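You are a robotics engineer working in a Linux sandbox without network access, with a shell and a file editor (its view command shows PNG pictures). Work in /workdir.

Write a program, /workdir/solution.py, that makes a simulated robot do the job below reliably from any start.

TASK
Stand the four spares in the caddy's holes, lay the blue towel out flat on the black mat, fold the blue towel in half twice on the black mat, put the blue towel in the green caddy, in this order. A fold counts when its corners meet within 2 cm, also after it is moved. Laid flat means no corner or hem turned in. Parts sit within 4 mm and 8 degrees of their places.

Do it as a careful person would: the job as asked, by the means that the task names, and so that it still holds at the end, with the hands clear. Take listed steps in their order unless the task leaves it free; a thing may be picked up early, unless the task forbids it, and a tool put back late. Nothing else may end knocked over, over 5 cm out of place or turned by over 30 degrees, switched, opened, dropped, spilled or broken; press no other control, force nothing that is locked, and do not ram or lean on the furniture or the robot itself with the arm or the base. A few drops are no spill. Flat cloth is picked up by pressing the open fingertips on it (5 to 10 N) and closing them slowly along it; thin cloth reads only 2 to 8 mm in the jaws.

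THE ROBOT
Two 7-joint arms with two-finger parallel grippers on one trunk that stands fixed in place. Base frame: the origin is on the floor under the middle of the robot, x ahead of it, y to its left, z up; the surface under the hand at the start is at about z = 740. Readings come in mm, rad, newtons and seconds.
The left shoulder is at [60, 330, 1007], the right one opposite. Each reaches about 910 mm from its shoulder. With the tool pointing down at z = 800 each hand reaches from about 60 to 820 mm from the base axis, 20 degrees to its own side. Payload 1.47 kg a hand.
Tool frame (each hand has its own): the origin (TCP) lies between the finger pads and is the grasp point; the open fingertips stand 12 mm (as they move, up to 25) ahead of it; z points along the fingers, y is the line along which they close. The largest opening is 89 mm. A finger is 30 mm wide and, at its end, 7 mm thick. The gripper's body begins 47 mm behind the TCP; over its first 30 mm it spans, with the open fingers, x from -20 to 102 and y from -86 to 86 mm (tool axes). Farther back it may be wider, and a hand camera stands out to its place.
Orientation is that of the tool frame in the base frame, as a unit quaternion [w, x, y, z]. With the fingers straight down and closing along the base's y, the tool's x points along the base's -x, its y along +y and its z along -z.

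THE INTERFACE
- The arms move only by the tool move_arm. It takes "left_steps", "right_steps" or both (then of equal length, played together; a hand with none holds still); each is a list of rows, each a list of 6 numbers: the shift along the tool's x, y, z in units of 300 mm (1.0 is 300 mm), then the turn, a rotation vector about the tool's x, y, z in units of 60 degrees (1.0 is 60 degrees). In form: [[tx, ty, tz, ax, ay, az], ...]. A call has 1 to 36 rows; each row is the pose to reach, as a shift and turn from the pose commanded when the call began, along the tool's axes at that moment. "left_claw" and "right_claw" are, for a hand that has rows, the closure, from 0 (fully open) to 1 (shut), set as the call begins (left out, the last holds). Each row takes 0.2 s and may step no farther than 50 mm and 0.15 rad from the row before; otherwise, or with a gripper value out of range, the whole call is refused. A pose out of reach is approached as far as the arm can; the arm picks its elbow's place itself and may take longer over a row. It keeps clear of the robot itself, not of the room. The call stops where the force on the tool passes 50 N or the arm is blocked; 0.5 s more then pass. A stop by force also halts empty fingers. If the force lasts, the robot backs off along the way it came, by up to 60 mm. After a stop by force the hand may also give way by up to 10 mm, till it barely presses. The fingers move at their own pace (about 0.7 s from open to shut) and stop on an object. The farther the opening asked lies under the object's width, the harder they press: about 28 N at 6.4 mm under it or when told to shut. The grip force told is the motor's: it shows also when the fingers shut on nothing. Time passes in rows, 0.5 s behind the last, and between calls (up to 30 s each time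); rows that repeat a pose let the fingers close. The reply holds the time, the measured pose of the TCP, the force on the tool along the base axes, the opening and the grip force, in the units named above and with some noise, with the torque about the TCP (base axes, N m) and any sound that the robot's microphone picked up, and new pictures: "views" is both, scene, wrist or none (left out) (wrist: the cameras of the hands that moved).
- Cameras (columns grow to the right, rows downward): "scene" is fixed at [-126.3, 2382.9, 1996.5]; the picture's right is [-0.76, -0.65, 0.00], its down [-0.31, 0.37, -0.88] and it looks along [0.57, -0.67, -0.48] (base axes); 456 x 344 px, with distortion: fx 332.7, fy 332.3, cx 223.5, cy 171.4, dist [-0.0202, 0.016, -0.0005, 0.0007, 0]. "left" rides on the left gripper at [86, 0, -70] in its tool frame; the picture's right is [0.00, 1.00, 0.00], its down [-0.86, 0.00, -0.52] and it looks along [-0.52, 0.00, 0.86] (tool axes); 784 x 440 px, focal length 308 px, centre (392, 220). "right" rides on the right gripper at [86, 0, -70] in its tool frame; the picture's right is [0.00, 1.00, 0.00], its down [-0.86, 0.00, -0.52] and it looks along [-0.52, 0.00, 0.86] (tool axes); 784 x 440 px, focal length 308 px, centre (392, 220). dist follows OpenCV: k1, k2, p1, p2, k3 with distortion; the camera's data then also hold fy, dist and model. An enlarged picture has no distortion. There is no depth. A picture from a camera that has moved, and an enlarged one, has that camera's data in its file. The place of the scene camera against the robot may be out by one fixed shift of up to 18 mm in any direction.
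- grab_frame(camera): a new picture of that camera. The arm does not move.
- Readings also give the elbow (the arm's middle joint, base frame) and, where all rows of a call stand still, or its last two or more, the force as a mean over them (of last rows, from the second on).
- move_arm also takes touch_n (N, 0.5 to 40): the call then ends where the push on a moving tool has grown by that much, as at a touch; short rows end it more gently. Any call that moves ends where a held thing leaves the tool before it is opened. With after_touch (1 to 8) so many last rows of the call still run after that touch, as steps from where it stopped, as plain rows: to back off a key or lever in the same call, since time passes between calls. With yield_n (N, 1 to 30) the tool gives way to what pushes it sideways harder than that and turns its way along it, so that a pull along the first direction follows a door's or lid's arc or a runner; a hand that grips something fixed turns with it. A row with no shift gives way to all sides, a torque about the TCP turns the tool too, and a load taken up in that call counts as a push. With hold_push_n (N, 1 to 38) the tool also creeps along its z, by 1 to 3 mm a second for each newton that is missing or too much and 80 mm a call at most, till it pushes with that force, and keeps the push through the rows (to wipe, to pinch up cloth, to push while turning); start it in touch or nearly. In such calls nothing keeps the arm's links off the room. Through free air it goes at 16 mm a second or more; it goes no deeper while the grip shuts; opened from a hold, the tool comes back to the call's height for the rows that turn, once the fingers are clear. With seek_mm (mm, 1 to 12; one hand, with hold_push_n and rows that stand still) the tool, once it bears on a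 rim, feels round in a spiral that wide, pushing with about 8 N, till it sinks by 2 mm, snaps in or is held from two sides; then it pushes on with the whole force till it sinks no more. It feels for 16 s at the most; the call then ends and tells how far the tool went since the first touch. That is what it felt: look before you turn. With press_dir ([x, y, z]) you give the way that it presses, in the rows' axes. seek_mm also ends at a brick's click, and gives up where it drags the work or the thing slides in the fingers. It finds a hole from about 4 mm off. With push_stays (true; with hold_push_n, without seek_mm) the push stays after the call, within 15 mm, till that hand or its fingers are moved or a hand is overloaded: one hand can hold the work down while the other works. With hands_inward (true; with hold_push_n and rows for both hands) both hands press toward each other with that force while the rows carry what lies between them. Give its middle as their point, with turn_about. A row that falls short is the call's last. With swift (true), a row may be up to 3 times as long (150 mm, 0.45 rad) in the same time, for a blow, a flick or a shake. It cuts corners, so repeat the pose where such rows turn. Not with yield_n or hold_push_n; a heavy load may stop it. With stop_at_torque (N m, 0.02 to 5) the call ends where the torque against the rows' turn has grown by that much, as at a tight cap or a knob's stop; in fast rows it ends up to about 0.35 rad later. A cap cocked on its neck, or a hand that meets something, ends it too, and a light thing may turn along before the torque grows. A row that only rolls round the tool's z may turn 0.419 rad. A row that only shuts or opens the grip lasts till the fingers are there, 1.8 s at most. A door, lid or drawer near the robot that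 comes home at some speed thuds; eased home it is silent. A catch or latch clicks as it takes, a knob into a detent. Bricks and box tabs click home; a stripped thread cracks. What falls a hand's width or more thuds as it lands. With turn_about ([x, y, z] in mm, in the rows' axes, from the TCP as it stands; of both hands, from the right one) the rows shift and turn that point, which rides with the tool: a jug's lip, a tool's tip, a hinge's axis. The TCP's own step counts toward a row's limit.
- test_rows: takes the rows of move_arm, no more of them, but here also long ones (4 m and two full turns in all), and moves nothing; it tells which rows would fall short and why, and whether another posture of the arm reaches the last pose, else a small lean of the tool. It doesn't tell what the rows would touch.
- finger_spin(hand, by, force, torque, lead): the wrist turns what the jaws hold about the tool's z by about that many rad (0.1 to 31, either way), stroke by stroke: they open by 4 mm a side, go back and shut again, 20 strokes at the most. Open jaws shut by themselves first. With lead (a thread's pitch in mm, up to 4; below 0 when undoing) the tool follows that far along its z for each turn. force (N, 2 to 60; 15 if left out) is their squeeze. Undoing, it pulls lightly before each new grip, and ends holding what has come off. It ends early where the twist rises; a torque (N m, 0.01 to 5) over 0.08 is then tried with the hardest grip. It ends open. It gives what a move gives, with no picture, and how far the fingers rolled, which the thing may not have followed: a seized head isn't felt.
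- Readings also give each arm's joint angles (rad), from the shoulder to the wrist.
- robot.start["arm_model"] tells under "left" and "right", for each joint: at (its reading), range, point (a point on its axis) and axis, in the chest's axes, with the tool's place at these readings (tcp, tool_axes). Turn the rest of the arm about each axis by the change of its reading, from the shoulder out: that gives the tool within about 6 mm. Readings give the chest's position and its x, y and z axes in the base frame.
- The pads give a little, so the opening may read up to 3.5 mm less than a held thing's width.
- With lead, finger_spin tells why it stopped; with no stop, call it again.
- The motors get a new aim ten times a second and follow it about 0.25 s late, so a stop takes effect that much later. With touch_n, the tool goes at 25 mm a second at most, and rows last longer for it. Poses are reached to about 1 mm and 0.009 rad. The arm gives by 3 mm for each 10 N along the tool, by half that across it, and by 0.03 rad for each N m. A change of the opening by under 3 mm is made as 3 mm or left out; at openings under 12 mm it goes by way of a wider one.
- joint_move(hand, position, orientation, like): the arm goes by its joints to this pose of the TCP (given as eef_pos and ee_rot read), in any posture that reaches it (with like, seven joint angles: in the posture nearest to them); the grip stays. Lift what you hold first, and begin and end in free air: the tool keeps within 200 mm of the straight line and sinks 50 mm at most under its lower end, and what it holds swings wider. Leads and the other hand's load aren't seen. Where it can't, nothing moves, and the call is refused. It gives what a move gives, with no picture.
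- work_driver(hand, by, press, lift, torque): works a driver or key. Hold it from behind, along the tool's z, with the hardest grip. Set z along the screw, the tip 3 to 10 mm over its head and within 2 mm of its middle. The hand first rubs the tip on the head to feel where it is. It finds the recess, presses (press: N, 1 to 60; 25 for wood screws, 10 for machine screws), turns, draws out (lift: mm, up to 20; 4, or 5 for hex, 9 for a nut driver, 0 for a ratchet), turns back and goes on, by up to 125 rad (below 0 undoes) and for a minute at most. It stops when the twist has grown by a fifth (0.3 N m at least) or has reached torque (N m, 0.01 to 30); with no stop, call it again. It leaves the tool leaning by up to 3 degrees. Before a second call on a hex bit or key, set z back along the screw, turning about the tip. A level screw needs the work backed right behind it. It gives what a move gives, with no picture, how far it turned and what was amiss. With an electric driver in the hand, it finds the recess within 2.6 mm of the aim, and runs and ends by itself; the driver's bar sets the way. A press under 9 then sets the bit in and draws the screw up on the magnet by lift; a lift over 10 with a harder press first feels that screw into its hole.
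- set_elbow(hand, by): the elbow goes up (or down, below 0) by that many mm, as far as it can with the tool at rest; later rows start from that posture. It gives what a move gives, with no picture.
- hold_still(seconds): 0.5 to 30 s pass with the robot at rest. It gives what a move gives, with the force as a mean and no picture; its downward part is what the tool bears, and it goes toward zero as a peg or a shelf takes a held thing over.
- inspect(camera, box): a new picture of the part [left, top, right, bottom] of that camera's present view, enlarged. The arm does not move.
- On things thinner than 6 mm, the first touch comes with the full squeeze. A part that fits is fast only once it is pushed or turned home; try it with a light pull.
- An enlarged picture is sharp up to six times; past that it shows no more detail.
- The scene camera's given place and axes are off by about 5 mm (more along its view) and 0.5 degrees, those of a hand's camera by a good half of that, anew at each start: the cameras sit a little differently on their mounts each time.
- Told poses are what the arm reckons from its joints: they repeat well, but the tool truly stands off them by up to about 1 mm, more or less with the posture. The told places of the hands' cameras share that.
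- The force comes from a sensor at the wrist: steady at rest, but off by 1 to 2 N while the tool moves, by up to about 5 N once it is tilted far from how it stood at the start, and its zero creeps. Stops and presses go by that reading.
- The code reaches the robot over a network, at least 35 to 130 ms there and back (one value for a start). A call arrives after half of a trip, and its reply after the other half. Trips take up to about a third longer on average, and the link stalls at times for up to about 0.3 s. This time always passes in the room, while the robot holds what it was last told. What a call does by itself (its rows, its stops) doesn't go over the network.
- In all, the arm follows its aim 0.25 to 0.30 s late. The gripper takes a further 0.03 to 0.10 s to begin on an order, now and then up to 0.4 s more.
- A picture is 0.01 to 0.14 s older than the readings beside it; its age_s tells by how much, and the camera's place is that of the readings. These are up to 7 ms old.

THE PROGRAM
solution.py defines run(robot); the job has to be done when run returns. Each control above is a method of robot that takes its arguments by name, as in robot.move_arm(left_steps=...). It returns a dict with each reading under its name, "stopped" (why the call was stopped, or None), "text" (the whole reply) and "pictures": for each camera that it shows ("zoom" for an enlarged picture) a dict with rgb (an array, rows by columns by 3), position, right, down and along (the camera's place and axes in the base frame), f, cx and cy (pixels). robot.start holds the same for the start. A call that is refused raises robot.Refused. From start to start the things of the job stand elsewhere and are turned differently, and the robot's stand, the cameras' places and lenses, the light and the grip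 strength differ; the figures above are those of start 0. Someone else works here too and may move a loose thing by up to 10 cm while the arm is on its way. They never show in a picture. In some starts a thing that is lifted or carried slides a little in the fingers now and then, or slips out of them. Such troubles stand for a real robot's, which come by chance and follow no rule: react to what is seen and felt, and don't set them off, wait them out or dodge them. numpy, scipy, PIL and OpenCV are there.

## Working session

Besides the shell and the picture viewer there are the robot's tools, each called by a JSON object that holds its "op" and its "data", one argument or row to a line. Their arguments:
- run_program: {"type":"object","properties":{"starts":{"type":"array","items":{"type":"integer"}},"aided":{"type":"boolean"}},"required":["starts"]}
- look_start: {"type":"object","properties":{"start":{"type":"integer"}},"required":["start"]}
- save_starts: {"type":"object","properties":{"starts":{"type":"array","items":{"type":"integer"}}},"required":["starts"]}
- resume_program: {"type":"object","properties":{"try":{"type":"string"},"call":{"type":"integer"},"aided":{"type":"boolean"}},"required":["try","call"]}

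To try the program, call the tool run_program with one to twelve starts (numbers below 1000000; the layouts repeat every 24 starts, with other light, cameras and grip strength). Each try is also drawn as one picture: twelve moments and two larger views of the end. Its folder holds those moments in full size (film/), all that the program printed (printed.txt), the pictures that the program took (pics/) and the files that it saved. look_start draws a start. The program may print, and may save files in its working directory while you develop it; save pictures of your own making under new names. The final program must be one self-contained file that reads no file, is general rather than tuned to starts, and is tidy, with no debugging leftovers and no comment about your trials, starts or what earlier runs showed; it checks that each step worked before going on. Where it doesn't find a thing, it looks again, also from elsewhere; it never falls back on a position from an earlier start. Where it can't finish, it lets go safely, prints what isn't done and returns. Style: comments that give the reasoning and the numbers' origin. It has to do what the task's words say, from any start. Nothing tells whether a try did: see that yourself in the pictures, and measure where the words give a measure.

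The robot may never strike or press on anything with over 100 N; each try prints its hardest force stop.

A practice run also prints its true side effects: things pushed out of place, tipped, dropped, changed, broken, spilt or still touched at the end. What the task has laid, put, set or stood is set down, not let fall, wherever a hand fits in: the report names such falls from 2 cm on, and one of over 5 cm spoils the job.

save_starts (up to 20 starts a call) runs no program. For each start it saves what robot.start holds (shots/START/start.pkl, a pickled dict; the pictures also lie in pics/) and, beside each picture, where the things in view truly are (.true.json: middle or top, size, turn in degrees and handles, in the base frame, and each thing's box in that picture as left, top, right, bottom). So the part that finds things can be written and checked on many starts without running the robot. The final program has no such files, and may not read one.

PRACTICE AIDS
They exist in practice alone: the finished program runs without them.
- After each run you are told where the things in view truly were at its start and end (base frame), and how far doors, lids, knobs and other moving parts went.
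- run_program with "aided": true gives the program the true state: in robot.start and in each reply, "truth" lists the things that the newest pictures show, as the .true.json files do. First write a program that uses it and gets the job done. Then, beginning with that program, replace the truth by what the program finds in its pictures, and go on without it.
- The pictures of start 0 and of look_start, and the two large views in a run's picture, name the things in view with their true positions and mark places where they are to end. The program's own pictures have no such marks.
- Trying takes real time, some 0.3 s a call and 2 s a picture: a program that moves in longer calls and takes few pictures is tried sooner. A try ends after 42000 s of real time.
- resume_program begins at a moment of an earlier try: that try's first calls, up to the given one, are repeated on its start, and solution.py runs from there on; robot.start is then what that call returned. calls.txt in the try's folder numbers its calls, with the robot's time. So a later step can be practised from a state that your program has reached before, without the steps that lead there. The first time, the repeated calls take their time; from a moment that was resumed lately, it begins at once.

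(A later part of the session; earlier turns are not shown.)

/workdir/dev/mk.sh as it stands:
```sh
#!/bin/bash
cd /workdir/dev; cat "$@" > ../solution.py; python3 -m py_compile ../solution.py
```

View /tmp/a.png

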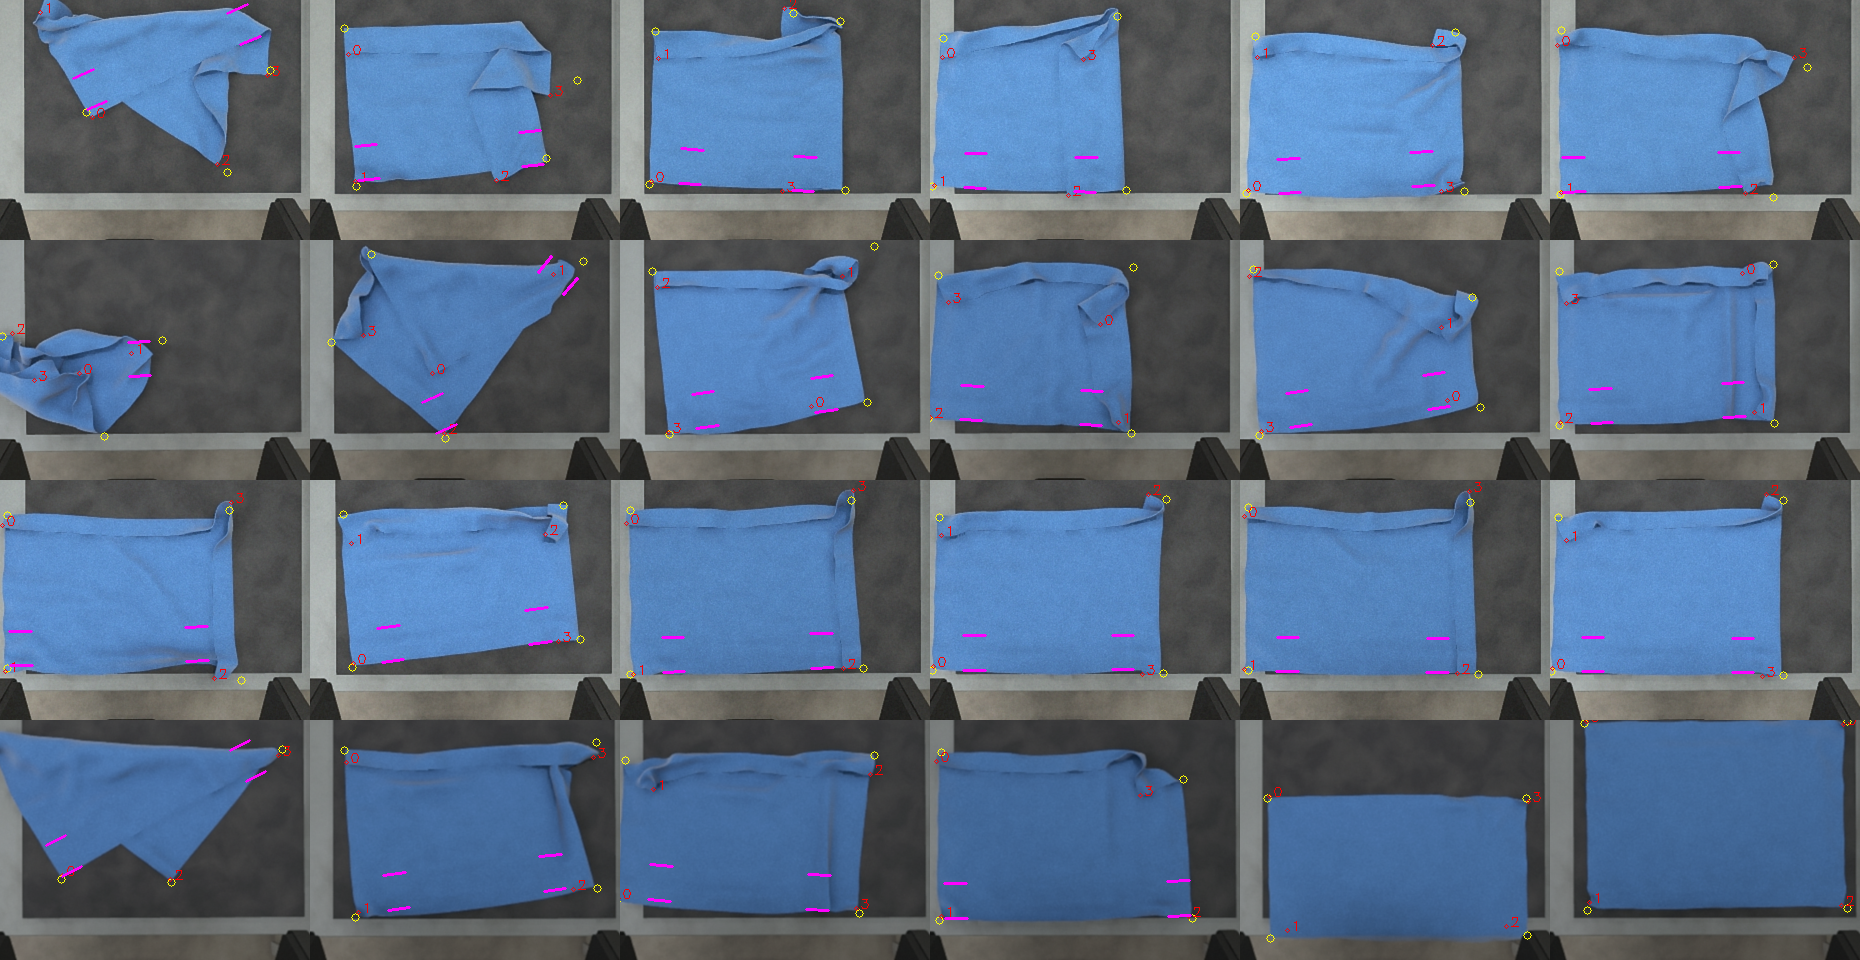

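```bash
cd /workdir/src && wc -l *.py && cat mk.sh res.sh && cat a_base.py
```

```text
    25 _entry.py
   451 a_base.py
   204 b_find.py
   358 c_spares.py
   111 d_1see.py
   217 d_2handle.py
   176 d_3spread.py
   263 d_4fold.py
    98 dbg.py
     0 none.py
    35 x1.py
    32 x2.py
    24 x3.py
  1994 total
#!/bin/bash
# usage: mk.sh entry.py  (dev build)
cd /workdir/src; cat a_base.py b_find.py c_spares.py $(ls d_*.py 2>/dev/null) dbg.py $1 > ../solution.py; python3 -m py_compile ../solution.py; python3 -m pyflakes ../solution.py 2>/dev/null
#!/bin/bash
# res.sh entry.py RUN:CALL ... : dev build for resuming (carries the calibrations over)
cd /workdir/src; python3 - "$@" <<'P'
import sys,re
S={}
for a in sys.argv[2:]:
    r,c=a.split(':')[:2]
    setup=eval(re.search(r'SETUP (.*)',open(f'../runs/{r}/notes.txt').read()).group(1))
    t=[l.split() for l in open(f'../runs/{r}/calls.txt')]; t=[float(l[1]) for l in t if l and l[0]==c][0]
    S[t]=(a,setup)
open('_entry.py','w').write('SETUPS = %r\n'%S+open(sys.argv[1]).read())
P
./mk.sh _entry.py
"""Stand four spares in a caddy, then spread a towel, fold it twice and lay it in the caddy.

Lengths are in mm and angles in degrees, in the base frame. All places come from the hand cameras;
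the scene camera is too far off to be of use. Only the things' sizes and colours are given here.
"""
from collections import Counter, namedtuple
from itertools import combinations

import cv2
import numpy as np
from scipy.ndimage import gaussian_filter1d, map_coordinates, maximum_filter1d
from scipy.optimize import least_squares
from scipy.spatial.transform import Rotation

UP = np.array([0., 0., 1.])
HANDS = ('left', 'right')
OTHER = {'left': 'right', 'right': 'left'}
SIDE = {'left': 1, 'right': -1}
SHOULDER = {hand: np.array([60., 330. * SIDE[hand]]) for hand in HANDS}
WIDE = 88.8                              # the full opening, as it reads
CAMERA = np.array([86., 0., -70.])       # a hand camera in its tool's frame
FINGERTIP = (((15, 47.5, 10.1), (15, 50.5, 10.1)),      # an open finger's outline, in the tool's frame:
             ((15, 52.4, 8), (15, 52.4, -3)),           # its front edge, its back, the end of its pad
             ((-8, 45.4, 11.5), (10, 45.4, 11.5)))
LOOK_DOWN = 31                           # with this lean of the tool its camera looks straight down
ELBOW_LIMIT = -378                       # the wall is at y = -545, and the elbow's housing is bulky

TABLE = 740.
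MAT = TABLE + 3
CADDY_FLOOR, BLOCK_TOP, CADDY_RIM = MAT + 1, MAT + 29, MAT + 31

# Hue from, hue to, least saturation, after white balance. Glare pales the pot's lid and the
# carton's top, so their limits are low; wood (0.5) differs from the phial (0.75) in saturation.
COLOURS = {'blue': (195, 235, 0.22), 'towel': (195, 235, 0.3), 'green': (100, 165, 0.25), 'yellow': (41, 66, 0.42),
           'orange': (12, 37, 0.66), 'wood': (20, 42, 0.36)}


class Setback(Exception):
    """A step has not worked out."""


# ---------------------------------------------------------------------------------- geometry

def unit(vector):
    return np.asarray(vector, float) / np.linalg.norm(vector)


def distance(a, b):
    return float(np.linalg.norm(np.subtract(a, b)))


def wrap(angle, period=360):
    """The equal angle nearest to zero."""
    return (angle + period / 2) % period - period / 2


def toward(heading):
    """The level unit vector with this heading."""
    return np.array([np.cos(np.radians(heading)), np.sin(np.radians(heading)), 0.])


def heading_of(vector):
    return float(np.degrees(np.arctan2(vector[1], vector[0])))


def angle_from(first, second):
    """The turn about the vertical from one vector to another; also for rows of vectors."""
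    return np.degrees(np.arctan2(np.cross(first, second)[..., 2], (first * second).sum(-1)))


def at_height(point, z):
    return np.array([point[0], point[1], z], float)


def turn(axis, angle):
    return Rotation.from_rotvec(np.radians(angle) * np.asarray(axis, float)).as_matrix()


def turn_between(first, second):
    """The rotation vector (rad) from one orientation to another, in the first one's axes."""
    return Rotation.from_matrix(first.T @ second).as_rotvec()


def tool(heading=0., lean=0., roll=0.):
    """The orientation with the fingers leaning from straight down toward the heading.

    At roll 0 the camera is on the upper, far side and the jaws close across the heading.
    """
    return turn(UP, heading) @ turn([0, -1, 0], lean) @ np.diag([1., -1., -1.]) @ turn(UP, roll)


def bearing(hand, point):
    """The heading from a hand's shoulder to a point. Leaning this way is easiest on the wrist."""
    return heading_of(np.asarray(point[:2]) - SHOULDER[hand])


def outstretched(hand, point, lean, roll=0.):
    return np.array(point, float), tool(bearing(hand, point), lean, roll)


def raised(pose, by):
    return pose[0] + by * UP, pose[1]


def looking(eye, axes=tool(0, LOOK_DOWN)):
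    """The tool's pose that puts its camera at the eye."""
    return np.asarray(eye, float) - axes @ CAMERA, axes


def finger_length(opening):
    """How far the fingertips stand ahead of the TCP: 12 mm when open, 24 when shut.

    The fingers swing on links of 55 mm whose pivots lie 8.9 mm off the middle.
    """
    return np.sqrt(55 ** 2 - (opening / 2 - 8.9) ** 2) - 30.04


def meeting_point(lines):
    """The point nearest to all (origin, direction) lines, and its greatest distance from them."""
    across = [np.eye(3) - np.outer(way, way) for _, way in lines]
    point = np.linalg.solve(sum(across), sum(a @ origin for a, (origin, _) in zip(across, lines)))
    return point, max(np.linalg.norm(np.cross(point - origin, way)) for origin, way in lines)


def circle(radius, count=32, phase=0.):
    angles = np.radians(phase + np.arange(count) * 360 / count)
    return radius * np.c_[np.cos(angles), np.sin(angles)]


# ---------------------------------------------------------------------------------- pictures

def sample(image, pixels):
    """Interpolated values of a one-channel image; a pixel's middle lies at +0.5."""
    return map_coordinates(image, [pixels[..., 1] - .5, pixels[..., 0] - .5], order=1, mode='nearest')


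def patches(mask, least=1):
    """The outer contours of a mask's patches, largest first, in pixel coordinates."""
    contours = cv2.findContours(mask.astype(np.uint8), cv2.RETR_EXTERNAL, cv2.CHAIN_APPROX_NONE)[0]
    contours = sorted(contours, key=cv2.contourArea, reverse=True)
    return [c[:, 0] + .5 for c in contours if cv2.contourArea(c) >= least]


def opened(mask, size=3):
    return cv2.morphologyEx(mask.astype(np.uint8), cv2.MORPH_OPEN, np.ones((size, size)))


def area_of(polygon):
    return cv2.contourArea(np.float32(polygon[:, :2]))


class Box(namedtuple('Box', 'centre heading length width')):
    """A level rectangle; its length lies along the heading."""

    @classmethod
    def around(cls, points, near=0.):
        """The smallest one that holds the points, with the heading nearest to `near`."""
        centre, sides, angle = cv2.minAreaRect(np.float32(np.asarray(points)[:, :2]))
        heading = near + wrap(angle - near, 90)
        if round((heading - angle) / 90) % 2:
            sides = sides[::-1]
        return cls(at_height(centre, MAT), heading, *sides)

    def point(self, ahead=0., left=0., z=MAT):
        return at_height(self.centre + ahead * toward(self.heading) + left * toward(self.heading + 90), z)

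    def local(self, points):
        """Ahead and to the left of the middle."""
        return (np.asarray(points)[..., :2] - self.centre[:2]) @ turn(UP, self.heading)[:2, :2]

    def holds(self, points, margin=0.):
        return (np.abs(self.local(points)) <= np.array([self.length, self.width]) / 2 + margin).all(-1)


def around(point, size):
    return Box(at_height(point, MAT), 0., size, size)


class View:
    """A hand camera's picture, corrected for the camera's seat and its colour cast."""

    def __init__(self, picture, shift=np.zeros(3), gains=1.):
        self.axes = np.array([picture[key] for key in ('right', 'down', 'along')], float).T
        self.eye = np.array(picture['position'], float) + self.axes @ shift
        self.focal = picture['f']
        self.middle = np.array([picture['cx'], picture['cy']], float)
        self.rgb = np.float32(picture['rgb'] * gains)
        smooth = cv2.GaussianBlur(self.rgb, (0, 0), 0.7)
        self.grey = smooth.mean(2)
        self.hue, self.saturation, self.value = cv2.split(cv2.cvtColor(smooth, cv2.COLOR_RGB2HSV))

    def blank(self, points):
        """Takes the colour out of the convex thing with these corners."""
        cv2.fillConvexPoly(self.saturation, cv2.convexHull(np.int32(self.pixels(points))), 0)

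    def pixels(self, points):
        local = (np.asarray(points, float) - self.eye) @ self.axes
        return self.middle + self.focal * local[..., :2] / np.maximum(local[..., 2:], 1)

    def rays(self, pixels):
        flat = (np.asarray(pixels, float) - self.middle) / self.focal
        rays = np.concatenate([flat, np.ones_like(flat[..., :1])], -1) @ self.axes.T
        return rays / np.linalg.norm(rays, axis=-1, keepdims=True)

    def on_level(self, pixels, z):
        rays = self.rays(pixels)
        return self.eye + rays * (z - self.eye[2]) / np.minimum(rays[..., 2:], -0.01)

    def mask(self, colour):
        first, last, least = COLOURS[colour]
        return (self.hue > first) & (self.hue < last) & (self.saturation > least) & (self.value > 25)

    def inside(self, pixels, margin=2):
        return ((pixels > margin) & (pixels < np.array(self.grey.shape[::-1]) - margin)).all(-1)


# ---------------------------------------------------------------------------------- the robot

class Arm:
    """One arm's kinematics, to foresee where its elbow will go."""

    def __init__(self, model, chest):
        self.zero = np.array(model['at'])
        self.limits = np.array(model['range']).T
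        self.pivots = np.array(model['point']) + chest
        self.hinges = np.array([unit(axis) for axis in model['axis']])
        self.tcp = np.array(model['tcp']) + chest
        self.tool_axes = Rotation.from_matrix(np.array(model['tool_axes']).T).as_matrix()

    def forward(self, joints):
        """The tool's pose, and each joint's pivot and axis."""
        turns = Rotation.from_rotvec(self.hinges * (joints - self.zero)[:, None]).as_matrix()
        axes, shift, pivots, hinges = np.eye(3), np.zeros(3), [], []
        for pivot, hinge, joint in zip(self.pivots, self.hinges, turns):
            pivots.append(axes @ pivot + shift)
            hinges.append(axes @ hinge)
            axes, shift = axes @ joint, shift + axes @ (pivot - joint @ pivot)
        return axes @ self.tcp + shift, axes @ self.tool_axes, np.array(pivots), np.array(hinges)

    def reach(self, joints, pose, elbow_y=None, locked=()):
        """The joints that give the pose with the least change, as rows do, and the elbow's y.

        With elbow_y the one joint to spare is used to bring the elbow there.
        """
        for _ in range(40):
            point, axes, pivots, hinges = self.forward(joints)
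            error = np.r_[pose[0] - point, 200 * axes @ turn_between(axes, pose[1])]    # 200 mm a radian
            slopes = np.vstack([np.cross(hinges, point - pivots).T, 200 * hinges.T])
            slopes[:, list(locked)] = 0
            if elbow_y is not None:
                error = np.r_[error, 0.2 * (elbow_y - pivots[3, 1])]
                slopes = np.vstack([slopes, 0.2 * np.cross(hinges, pivots[3] - pivots)[:, 1] * (np.arange(7) < 3)])
            if np.linalg.norm(error) < 0.3:
                break
            change = slopes.T @ np.linalg.solve(slopes @ slopes.T + 100 * np.eye(len(error)), error)
            joints = np.clip(joints + change * 0.3 / max(np.abs(change).max(), 0.3), *self.limits)
        return joints, pivots[3, 1]

    def neutral(self, pose):
        """The joints that give the pose with the elbow on top and the forearm least twisted."""
        joints = np.array([0., 0., 0., 2., 0., 0.5, 0.])
        for locked in ((2, 4), (2,)):
            joints = self.reach(joints, pose, locked=locked)[0]
        return joints

    def middle_line(self, pose):
        """Points along the arm from the elbow to the fingers."""
        pivots = self.forward(self.neutral(pose))[2]
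        return np.linspace(pivots[[3, 4, 6]], [*pivots[[4, 6]], pose[0]], 8).reshape(-1, 3)

    def outmost_elbow(self, joints, path):
        outmost = np.inf
        for pose in path:
            joints, elbow_y = self.reach(joints, pose)
            outmost = min(outmost, elbow_y)
        return outmost


class Rig:
    """The robot, moved by poses in the base frame."""

    def __init__(self, robot):
        self.robot = robot
        self.reply = robot.start
        dbg_start(robot)  #DBG
        self.arms = {hand: Arm(robot.start['arm_model'][hand], np.array(robot.start['chest position'])) for hand in HANDS}
        self.shift = {hand: np.zeros(3) for hand in HANDS}
        self.gains = {hand: np.ones(3) for hand in HANDS}
        self.stopped = None

    def position(self, hand):
        return np.array(self.reply[hand + '_eef_pos'], float)

    def axes(self, hand):
        w, x, y, z = self.reply[hand + '_ee_rot']
        return Rotation.from_quat([x, y, z, w]).as_matrix()

    def pose(self, hand):
        return self.position(hand), self.axes(hand)

    def joints(self, hand):
        return np.array(self.reply[hand + '_joint angles'])

    def reaches(self, hand, pose):
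        """Whether the arm gets there with its elbow still bent and its wrist short of the stop at 3.05 rad."""
        arm = self.arms[hand]
        joints = arm.neutral(pose)
        return distance(arm.forward(joints)[0], pose[0]) < 2 and joints[3] > 0.7 and abs(joints[6]) < 2.75

    def room_between(self, poses):
        """The least distance between the arms' middle lines with the hands in these poses."""
        left, right = (self.arms[hand].middle_line(poses[hand]) for hand in HANDS)
        return np.linalg.norm(left[:, None] - right, axis=2).min()

    def opening(self, hand):
        return self.reply[hand + '_opening']

    def call(self, control, **arguments):
        try:
            self.reply = getattr(self.robot, control)(**arguments)
        except self.robot.Refused as refusal:
            raise Setback(f'{control} was refused: {refusal}')
        self.stopped = self.reply['stopped']
        dbg_call(self, control)  #DBG

    def view(self, hand):
        reply = self.robot.grab_frame(camera=hand)
        dbg_truth(reply, 1)  #DBG
        view = View(reply['pictures'][hand], self.shift[hand], self.gains[hand])
        opening = self.opening(hand)
        for side in (1, -1):                          # the pads take on the colour of what is near them
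            pad = [(x, side * (opening / 2 + y), z) for x in (-16, 16) for y in (-0.5, 8) for z in (-30, finger_length(opening))]
            view.blank(self.position(hand) + pad @ self.axes(hand).T)
        return view

    def play(self, paths, jaws=None, **options):
        """Plays one pose a row, 36 rows a call, until a call is stopped."""
        for first in range(0, len(next(iter(paths.values()))), 36):
            arguments = dict(options)
            for hand, path in paths.items():
                origin, axes = self.pose(hand)
                arguments[hand + '_steps'] = [
                    np.r_[axes.T @ (point - origin) / 300, np.degrees(turn_between(axes, goal)) / 60].tolist()
                    for point, goal in path[first:first + 36]]
                opening = jaws.get(hand) if isinstance(jaws, dict) else jaws
                if opening is not None:
                    arguments[hand + '_claw'] = float(np.clip(1 - opening / WIDE, 0, 1))
            self.call('move_arm', **arguments)
            if self.stopped:
                break

    def move(self, routes, jaws=None, step=35., rest=0, **options):
        """Moves hands through (point, axes) poses together, `step` mm a row; None keeps a value.

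        Without a touch guard or a push, a stop or a pose that is not reached is a setback.
        """
        routes = {hand: route if isinstance(route, list) else [route] for hand, route in routes.items()}
        paths = {hand: [self.pose(hand)] for hand in routes}
        for leg in range(max(map(len, routes.values()))):
            legs = {}
            for hand, route in routes.items():
                origin, axes = paths[hand][-1]
                point, goal = route[min(leg, len(route) - 1)]
                legs[hand] = (origin, axes, np.zeros(3) if point is None else point - origin,
                              np.zeros(3) if goal is None else turn_between(axes, goal))
            rows = int(max(max(np.linalg.norm(shift) / step, np.linalg.norm(spin) / 0.13)
                           for _, _, shift, spin in legs.values())) + 1
            for hand, (origin, axes, shift, spin) in legs.items():
                paths[hand] += [(origin + shift * part, axes @ Rotation.from_rotvec(spin * part).as_matrix())
                                for part in np.arange(1, rows + 1) / rows]
        if 'right' in paths:
            self.keep_elbow_in(paths['right'])
        self.play({hand: path[1:] + path[-1:] * rest for hand, path in paths.items()}, jaws, **options)
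        if not options:
            if self.stopped:
                raise Setback(f'a move was stopped ({self.stopped})')
            for hand, path in paths.items():
                if distance(self.position(hand), path[-1][0]) > 25:
                    note('SHORT', hand, self.position(hand), self.joints(hand).round(2).tolist(), why(self))  #DBG
                    raise Setback(f'the {hand} hand did not reach {path[-1][0].round()}')

    def keep_elbow_in(self, path):
        """Swings the right elbow inward first if the path would take it to the wall."""
        arm, joints = self.arms['right'], self.joints('right')
        pose = arm.forward(joints)[:2]
        now = self.reply['right_elbow'][1]
        if arm.outmost_elbow(joints, path) > min(ELBOW_LIMIT, now - 3):
            return
        postures = [joints]
        for inward in range(30, 211, 30):       # in small steps, as the tool strays between postures
            postures.append(arm.reach(postures[-1], pose, now + inward)[0])
            if arm.outmost_elbow(postures[-1], path) > ELBOW_LIMIT + 15:
                note('swing', inward, now, self.position('right'), path[-1][0])  #DBG
                for posture in postures[1:]:
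                    self.posture('right', path[0], posture)
                return
        raise Setback('the right elbow would meet the wall')

    def grip(self, hands, opening, **options):
        """Opens or shuts the jaws in place; such a row lasts till the fingers are there."""
        hands = [hands] if isinstance(hands, str) else hands
        self.play({hand: [self.pose(hand)] for hand in hands}, opening, **options)

    def rise(self, hands, by, jaws=None):
        hands = [hands] if isinstance(hands, str) else hands
        self.move({hand: (self.position(hand) + by * UP, None) for hand in hands}, jaws)

    def posture(self, hand, pose, like=None):
        """Goes to a pose by the joints.

        Rows let the elbow drift, and may turn the forearm over where the wrist gets straight.
        Not for poses with the wrist bent up: to those joint_move swings the elbow far out.
        """
        like = self.arms[hand].neutral(pose) if like is None else like
        x, y, z, w = Rotation.from_matrix(pose[1]).as_quat().tolist()
        try:
            self.call('joint_move', hand=hand, position=pose[0].tolist(), orientation=[w, x, y, z], like=like.tolist())
        except Setback:
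            note('REFUSED', hand, pose[0], like)  #DBG
            if distance(pose[0], self.position(hand)) < 3:
                raise
            self.move({hand: pose})
        if np.abs(like - self.joints(hand)).max() > 0.12: note('POSTURE', hand, pose[0], like.round(2).tolist(), self.joints(hand).round(2).tolist(), self.reply[hand + '_elbow'])  #DBG
        if self.stopped:
            raise Setback(f'the {hand} arm was stopped ({self.stopped})')

    def calibrate(self, hand, views):
        """Finds how a camera sits from where it sees the tips of the open fingers.

        The fingers are dark and ride with the camera, so they stay dark in the brightest of
        several pictures. What is left, a turn of about 0.3 degrees, is 0.5 mm at working range.
        """
        image = np.log(np.max([view.grey for view in views], 0) + 20)
        lean = np.radians(LOOK_DOWN)
        to_camera = np.array([[0, 1, 0], [-np.cos(lean), 0, -np.sin(lean)], [-np.sin(lean), 0, np.cos(lean)]])
        shifts = np.stack(np.meshgrid(*[np.arange(-32, 32, 0.5)] * 2), -1).reshape(-1, 1, 2)
        lines = []
        for side in (1, -1):
            score = 0
            for ends in FINGERTIP:
                local = (np.linspace(*ends, 8) * [1, side, 1] - CAMERA) @ to_camera.T
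                pixels = views[0].middle + views[0].focal * local[:, :2] / local[:, 2:]
                outward = side * unit(pixels[-1] - pixels[0])[::-1] * [1.5, -1.5]
                score = score + (sample(image, pixels + shifts + outward)
                                 - sample(image, pixels + shifts - outward)).mean(1).clip(0) ** 0.5
            tip = to_camera @ (np.mean(FINGERTIP[0], 0) * [1, side, 1] - CAMERA)
            seen = tip[:2] / tip[2] + shifts[score.argmax(), 0] / views[0].focal
            lines.append((tip, unit([*seen, 1])))
        shift, miss = meeting_point(lines)
        if miss < 1.5 and np.abs(shift).max() < 14:
            self.shift[hand] = shift
```

```bash
cd /workdir/src && cat d_1see.py
```

```text
# ---------------------------------------------------------------------------------- seeing the towel

LENGTH, WIDTH = 350., 250.
DIAGONAL = np.hypot(LENGTH, WIDTH)
CLOTH = MAT + 2.5                        # the top of one layer on the mat


class Corner(namedtuple('Corner', 'index tip point angle')):
    """A bend of an outline: its index and tip there, and the point where its two sides would meet."""

    @property
    def gap(self):
        return distance(self.tip, self.point)

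    @property
    def square(self):
        """Whether it looks like one of the towel's own corners, if perhaps a curled one."""
        return abs(self.angle - 90) < 24 and self.gap < 14

    @property
    def sharp(self):
        """Turned in by as little as 20 mm, a corner falls 12 mm short of its point."""
        return abs(self.angle - 90) < 14 and self.gap < 8


# start, end: on the hem. inward: the way from it on to its cloth. whole: it has a square corner at both ends.
Hem = namedtuple('Hem', 'start end inward whole merit')


class Shape:
    """The towel as it lies: its outline, counter-clockwise and a point a millimetre, and its corners."""

    def __init__(self, view, contour, level):
        points = view.on_level(np.vstack([contour[::2], contour[:1]]), level)
        if cv2.contourArea(np.float32(points[:, :2]), True) < 0:
            points = points[::-1]
        along = np.r_[0, np.cumsum(np.linalg.norm(np.diff(points, axis=0), axis=1))]
        self.view = view
        self.outline = np.array([np.interp(np.arange(along[-1]), along, column) for column in points.T]).T
        self.area = area_of(self.outline) / (LENGTH * WIDTH)
        self.middle = self.outline.mean(0)
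        # A corner is where the outline turns outward by more than 45 degrees within 50 mm each way.
        ahead, behind = np.roll(self.outline, -50, 0) - self.outline, self.outline - np.roll(self.outline, 50, 0)
        bend = gaussian_filter1d(angle_from(behind, ahead), 8, mode='wrap')
        peaks = np.nonzero((bend > 45) & (bend == maximum_filter1d(bend, 81, mode='wrap')))[0]
        self.corners = [self.corner_at(index) for index in peaks]

    def along(self, index, steps):
        return self.outline[(index + np.asarray(steps)) % len(self.outline)]

    def depth(self, point):
        """How far inside the outline a point is."""
        return cv2.pointPolygonTest(np.float32(self.outline[::4, :2]), (float(point[0]), float(point[1])), True)

    def corner_at(self, index):
        sides = []
        for way in (1, -1):
            points = self.along(index, way * np.arange(25, 70))
            direction = np.linalg.svd(points - points.mean(0), full_matrices=False)[2][0]
            sides.append((points.mean(0), direction * np.sign(direction @ (points[-1] - points[0]))))
        angle = angle_from(sides[0][1], sides[1][1]) % 360
        point = meeting_point(sides)[0] if 30 < angle < 150 else self.outline[index]
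        steps = np.arange(-25, 26)
        index += steps[np.linalg.norm(self.along(index, steps) - point, axis=1).argmin()]
        return Corner(index, self.along(index, 0), point, angle)

    def hem_from(self, corner, way):
        """Follows the hem from a corner, forward (1) or back (-1) along the outline, while it runs straight."""
        points = self.along(corner.index, way * np.arange(400))
        steps = np.arange(40, 365)
        bend = way * angle_from(points[steps] - points[np.maximum(steps - 80, 8)], points[steps + 20] - points[steps])
        last = np.argmax(np.r_[np.abs(bend[:-1]) > 30, True])
        end = points[steps[last] + 10]
        others = [other for other in self.corners if other.square and distance(other.tip, end) < 25]
        end, clarity = others[0].tip if others else end, 0.02
        if bend[last] < 0 and steps[last] < 200:
            end, clarity = self.hem_within(points[8], points[steps[last]], way)
        inward = way * toward(heading_of(end - corner.tip) + 90)
        return Hem(corner.tip, end, inward, bool(others), min(distance(corner.tip, end), 300) + 3000 * clarity)

    def hem_within(self, start, notch, way):
        """Where two hems cross, the upper one goes on over the cloth as a thin dark line.

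        Returns its end and by what part it is darker; grain alone gives up to 0.004.
        """
        light = np.log(self.view.rgb[..., 1:].mean(2) + 10)
        dark = (cv2.GaussianBlur(light, (0, 0), 2.5) - cv2.GaussianBlur(light, (0, 0), 0.9)).clip(-0.02, 0.02)
        lines = []
        for angle in range(-12, 13):
            direction = toward(heading_of(notch - start) + angle)
            for aside in range(-4, 5, 2):
                points = notch + aside * np.cross(UP, direction) + np.arange(25, 105)[:, None] * direction
                lines.append((sample(dark, self.view.pixels(points)).mean(), angle))
        clarity, angle = max(lines)
        if clarity < 0.005:
            return notch, 0.
        direction = toward(heading_of(notch - start) + angle)
        ends = notch + np.arange(0, LENGTH - distance(start, notch), 4)[:, None] * direction
        beside = [self.depth(end + 10 * way * np.cross(UP, direction)) > 0 for end in ends]
        return ends[max(np.argmin(beside + [False]) - 1, 0)], clarity


def find_towel(view, area, level=CLOTH):
    """The shape of the largest blue patch within the area, or None."""
    mask = opened(view.mask('towel'), 2)
    mask[rows, columns] = area.holds(view.on_level(np.c_[columns, rows] + .5, level))
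    found = patches(mask, (60 * view.focal / (view.eye[2] - level)) ** 2)
    return Shape(view, found[0], level) if found else None
```

```bash
cd /workdir/src && cat d_2handle.py
```

```text
# ---------------------------------------------------------------------------------- handling cloth

EMPTY = 0.9                              # shut jaws read up to 0.4 mm; with one layer in them, 1.5 or more
PINCH = 42                               # jaws this wide raise a ridge; narrower ones slide over the cloth
SCRAPE = 68                              # four layers need this much to buckle in


def touching(point, axes, opening):
    """The pose in which the fingertips' lowest edge is on the mat at the point."""
    edge = [-15 * np.sign(axes[2, 0]) * (abs(axes[2, 0]) > 0.05), 0, finger_length(opening)]
    return at_height(point, MAT) - axes @ edge, axes


def reach_down(rig, hand, spot, heading):
    """The steepest orientation that reaches the spot with the jaws closing across a heading, or None.

    Both fingertips have to touch, so the tool can lean only along that heading; backward by
    little, as that brings the camera down. Far out, or where the wrist would have to wind round
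    the other way, the heading gives way toward the arm's.
    """
    toward_arm = bearing(hand, spot) - heading
    for give, lean in ((0, 0), (0, 15), (0, -15), (25, 0), (0, 28), (25, 28), (50, 28), (75, 28)):
        axes = tool(heading + np.clip(toward_arm, -give, give), lean)
        if abs(toward_arm) - give < 158 and rig.reaches(hand, raised(touching(spot, axes, PINCH), 10)):
            return axes


def check_cloth(rig, hands):
    for hand in hands:
        if rig.opening(hand) < EMPTY:
            raise Setback(f'the {hand} hand has no cloth in it')


def gather(rig, spots, openings, force, still=np.zeros(3)):
    """Presses the fingertips on the cloth at {hand: (point, axes)}, closes them along it and lifts it.

    The hands are so stiff that one layer more under a finger takes the other off the cloth, so at
    each of the openings they are tilted till both fingers bear. With `still`, the way from the TCP
    to one finger, the hand moves so that this finger stays where it is.
    """
    def load(hand):
        return np.array([rig.reply[hand + '_ft_force'], rig.reply[hand + '_ft_torque']])

    def press(opening, tilts, shift=0):
        rig.play({hand: [(rig.position(hand) + shift * still, rig.axes(hand) @ turn([1, 0, 0], tilt))] * 2
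                  for hand, tilt in tilts.items()}, opening, hold_push_n=force)

    poses = {hand: touching(*spot, openings[0]) for hand, spot in spots.items()}
    for hand in sorted(poses, reverse=True):          # the right hand first, as it has been looking from the middle
        point, axes = raised(poses[hand], 110)        # and drawn back, to keep the elbow bent
        rig.posture(hand, (point - 35 * toward(bearing(hand, point)), axes))
    rig.move({hand: raised(pose, 35) for hand, pose in poses.items()}, openings[0], rest=2)
    free = {hand: load(hand) for hand in poses}
    rig.move({hand: raised(pose, 4) for hand, pose in poses.items()}, step=5, touch_n=force - 2)
    for opening, narrower in zip(openings, [*openings[1:], 0]):
        tilts = dict.fromkeys(poses, 0.)
        for _ in range(6 if opening > 35 else 1):
            press(opening, tilts)
            for hand, tilt in tilts.items():
                push, torque = (load(hand) - free[hand]) @ rig.axes(hand)
                # Where the push acts: -1 and 1 are the two fingertips.
                where = (1000 * torque[0] + finger_length(opening) * push[1]) / max(-push[2], 2) / (opening / 2 + 3.5)
                tilt = -tilt / 2 if tilt * where < 0 else np.sign(where) * (abs(tilt) or 65 / opening)
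                tilts[hand] = tilt * (abs(where) > 0.6)
                DBG.setdefault('lv', []).append('%s%.1f' % (hand[0], where))  #DBG
            if not any(tilts.values()):
                break
        note('level', opening, *DBG.pop('lv'), *[rig.axes(h)[2, 1] * 57.3 for h in poses], *[rig.position(h) for h in poses])  #DBG
        if opening in DBG.get('watch', ()): zoom(rig, list(poses)[0], 'o%d' % opening)  #DBG
        if still.any():
            press(None, dict.fromkeys(poses, 0.), (opening - narrower) / 2)
    press(0, dict.fromkeys(poses, 0.))
    rig.rise(list(spots), 15)
    note('pinch', [rig.opening(hand) for hand in spots]); towel('pinched')  #DBG
    check_cloth(rig, spots)


def pinch(rig, spots):
    """Takes up the top layer as a ridge."""
    gather(rig, spots, [PINCH], 8)
    rig.rise(list(spots), 25)


def scrape(rig, edge, inward):
    """Takes up all layers at an edge with the right hand.

    One finger pins them, so that they cannot shift, while the other pushes the edge along the mat.
    """
    axes = turn(np.cross(inward, UP), 4) @ tool(heading_of(inward) - 90)
    gather(rig, {'right': (edge + (SCRAPE / 2 - 7) * inward, axes)}, range(SCRAPE, 10, -10), 6, inward)


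def drag(rig, spots, goals):
    """Slides the towel over the table under the fingertips, which unlike a pinch leaves no crease."""
    axes = tool(0, 15)
    poses = {hand: touching(spot, axes, PINCH) for hand, spot in spots.items()}
    rig.move({hand: [raised(pose, 110), raised(pose, 20)] for hand, pose in poses.items()}, PINCH)
    rig.move({hand: raised(pose, 3) for hand, pose in poses.items()}, step=5, touch_n=4)
    push = dict(hold_push_n=4, press_dir=(axes.T @ -UP).tolist())
    rig.play({hand: [rig.pose(hand)] * 2 for hand in spots}, **push)
    rig.move({hand: (rig.position(hand) + at_height(goals[hand] - spots[hand], 0), None) for hand in spots}, step=12, **push)
    rig.rise(list(spots), 70)


def pat(rig, spots):
    """Presses curled cloth down with the shut fingertips, at one spot after another."""
    for spot in spots:
        pose = touching(spot, tool(0, 12 * (distance(spot[:2], SHOULDER['right']) > 670)), 0)
        rig.move({'right': [raised(pose, 90), raised(pose, 38)]}, 0)
        rig.move({'right': raised(pose, 2)}, step=5, touch_n=6)
        rig.move({'right': raised(pose, 90)})
        gaps('patted')  #DBG


def shake(rig, hands, times=2):
    """Jerks the cloth up and down by 100 mm, which shakes out folds that friction would keep."""
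    rig.play({hand: [raised(rig.pose(hand), by) for by in (-100, -100, 0, 0) * times + (0, 0)] for hand in hands},
             swift=True)
    check_cloth(rig, hands)


def abreast(rig, base, span, *stages):
    """Routes for two hands side by side through (ahead of the base, height over the mat, lean) stages.

    The jaws close across the line between the hands; each camera stays on the side that it is on.
    """
    line = rig.position('left') - rig.position('right')
    return {hand: [(base.point(ahead, SIDE[hand] * span / 2, MAT + height),
                    tool(base.heading, lean, -90 * np.sign(rig.axes(hand)[:, 0] @ line))) for ahead, height, lean in stages]
            for hand in HANDS}


def front_of(bench, left=0.):
    """A base for two hands on the table's edge, before the middle of the mat."""
    return around((bench.edge, bench.mat.centre[1] + left), 0)


def stretch(rig, most):
    """Draws the hands apart till the cloth pulls with 3 N; returns the span that leaves it just slack."""
    line = at_height(rig.position('left') - rig.position('right'), 0)
    more = (most * unit(line) - line) / 2
    rig.move({hand: (rig.position(hand) + SIDE[hand] * more, None) for hand in HANDS}, step=5, touch_n=3)
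    check_cloth(rig, HANDS)
    note('span', distance(*map(rig.position, HANDS)), [rig.opening(hand) for hand in HANDS])  #DBG
    return distance(*map(rig.position, HANDS)) - 10


def release(rig, hands, opening=32):
    """Lets go and draws off; returns where."""
    points = [rig.position(hand) for hand in hands]
    rig.grip(hands, opening)
    rig.rise(hands, 70)
    return points


def stand_by(rig, hand):
    rig.posture(hand, outstretched(hand, (440, 310 * SIDE[hand], 1100), 25))


def look_at_towel(rig, mat):
    """The towel's shape, from where the open fingers hide nothing on the table."""
    area = mat._replace(centre=mat.point(0, 90), length=mat.length + 160, width=mat.width + 270)
    stand_by(rig, 'left')
    for offset in ELSEWHERE:
        rig.posture('right', looking(np.array([570, -60, MAT + 430]) + offset))
        rig.grip('right', WIDE)
        shape = find_towel(rig.view('right'), area)
        if shape is not None:
            keep(shape.view, 'towel', [c.point for c in shape.corners]); towel()  #DBG
            return shape
    raise Setback('the towel is not to be seen')


def lay_in_row(rig, hand):
    """Shakes out what one hand holds and draws it down across the mat; returns where it let go."""
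    rig.move({hand: [outstretched(hand, (620, rig.position(hand)[1], MAT + 330), 20),
                     outstretched(hand, (610, -150 * SIDE[hand], MAT + 360), 30)]})
    shake(rig, [hand])
    rig.move({hand: [outstretched(hand, (620, 70 * SIDE[hand], MAT + 80), 10),
                     outstretched(hand, (620, 130 * SIDE[hand], MAT + 45), 0)]})
    return release(rig, [hand])


def put_down(rig, bench):
    """Frees the hands after a setback. Cloth that hangs from them is laid on the mat first.

    Shut jaws count as holding whatever they read, as a thread's breadth of hem is enough to drag
    the towel off the table. Returns where they let it go, or None if none was hanging.
    """
    low = [hand for hand in HANDS if rig.position(hand)[2] < MAT + 110]
    aloft = [hand for hand in HANDS if rig.opening(hand) < 20 and hand not in low]
    if low:
        rig.move({hand: (at_height(rig.position(hand), MAT + 35), None) for hand in low}, step=5, touch_n=3)
        release(rig, low)
    if len(aloft) == 2:
        span = min(distance(*map(rig.position, HANDS)), 300)
        rig.move(abreast(rig, front_of(bench, 45), span, (110, 370, 10), (110, 230, 10), (230, 45, 10)))
        return release(rig, HANDS)
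    if aloft:
        stand_by(rig, OTHER[aloft[0]])
        return lay_in_row(rig, aloft[0])


def recover(rig, bench, setback):
    """Reports a setback and puts the towel down, over again if that meets with one too."""
    print(f'Trying again: {setback}.')
    note('SETBACK', setback)  #DBG
    for _ in range(3):
        try:
            return put_down(rig, bench)
        except Setback as another:
            print(f'Trying again: {another}.')
            note('SETBACK2', another)  #DBG
            if max(map(rig.opening, HANDS)) < 20:     # one hand alone is freer to move
                rig.grip(min(HANDS, key=rig.opening), WIDE)
```

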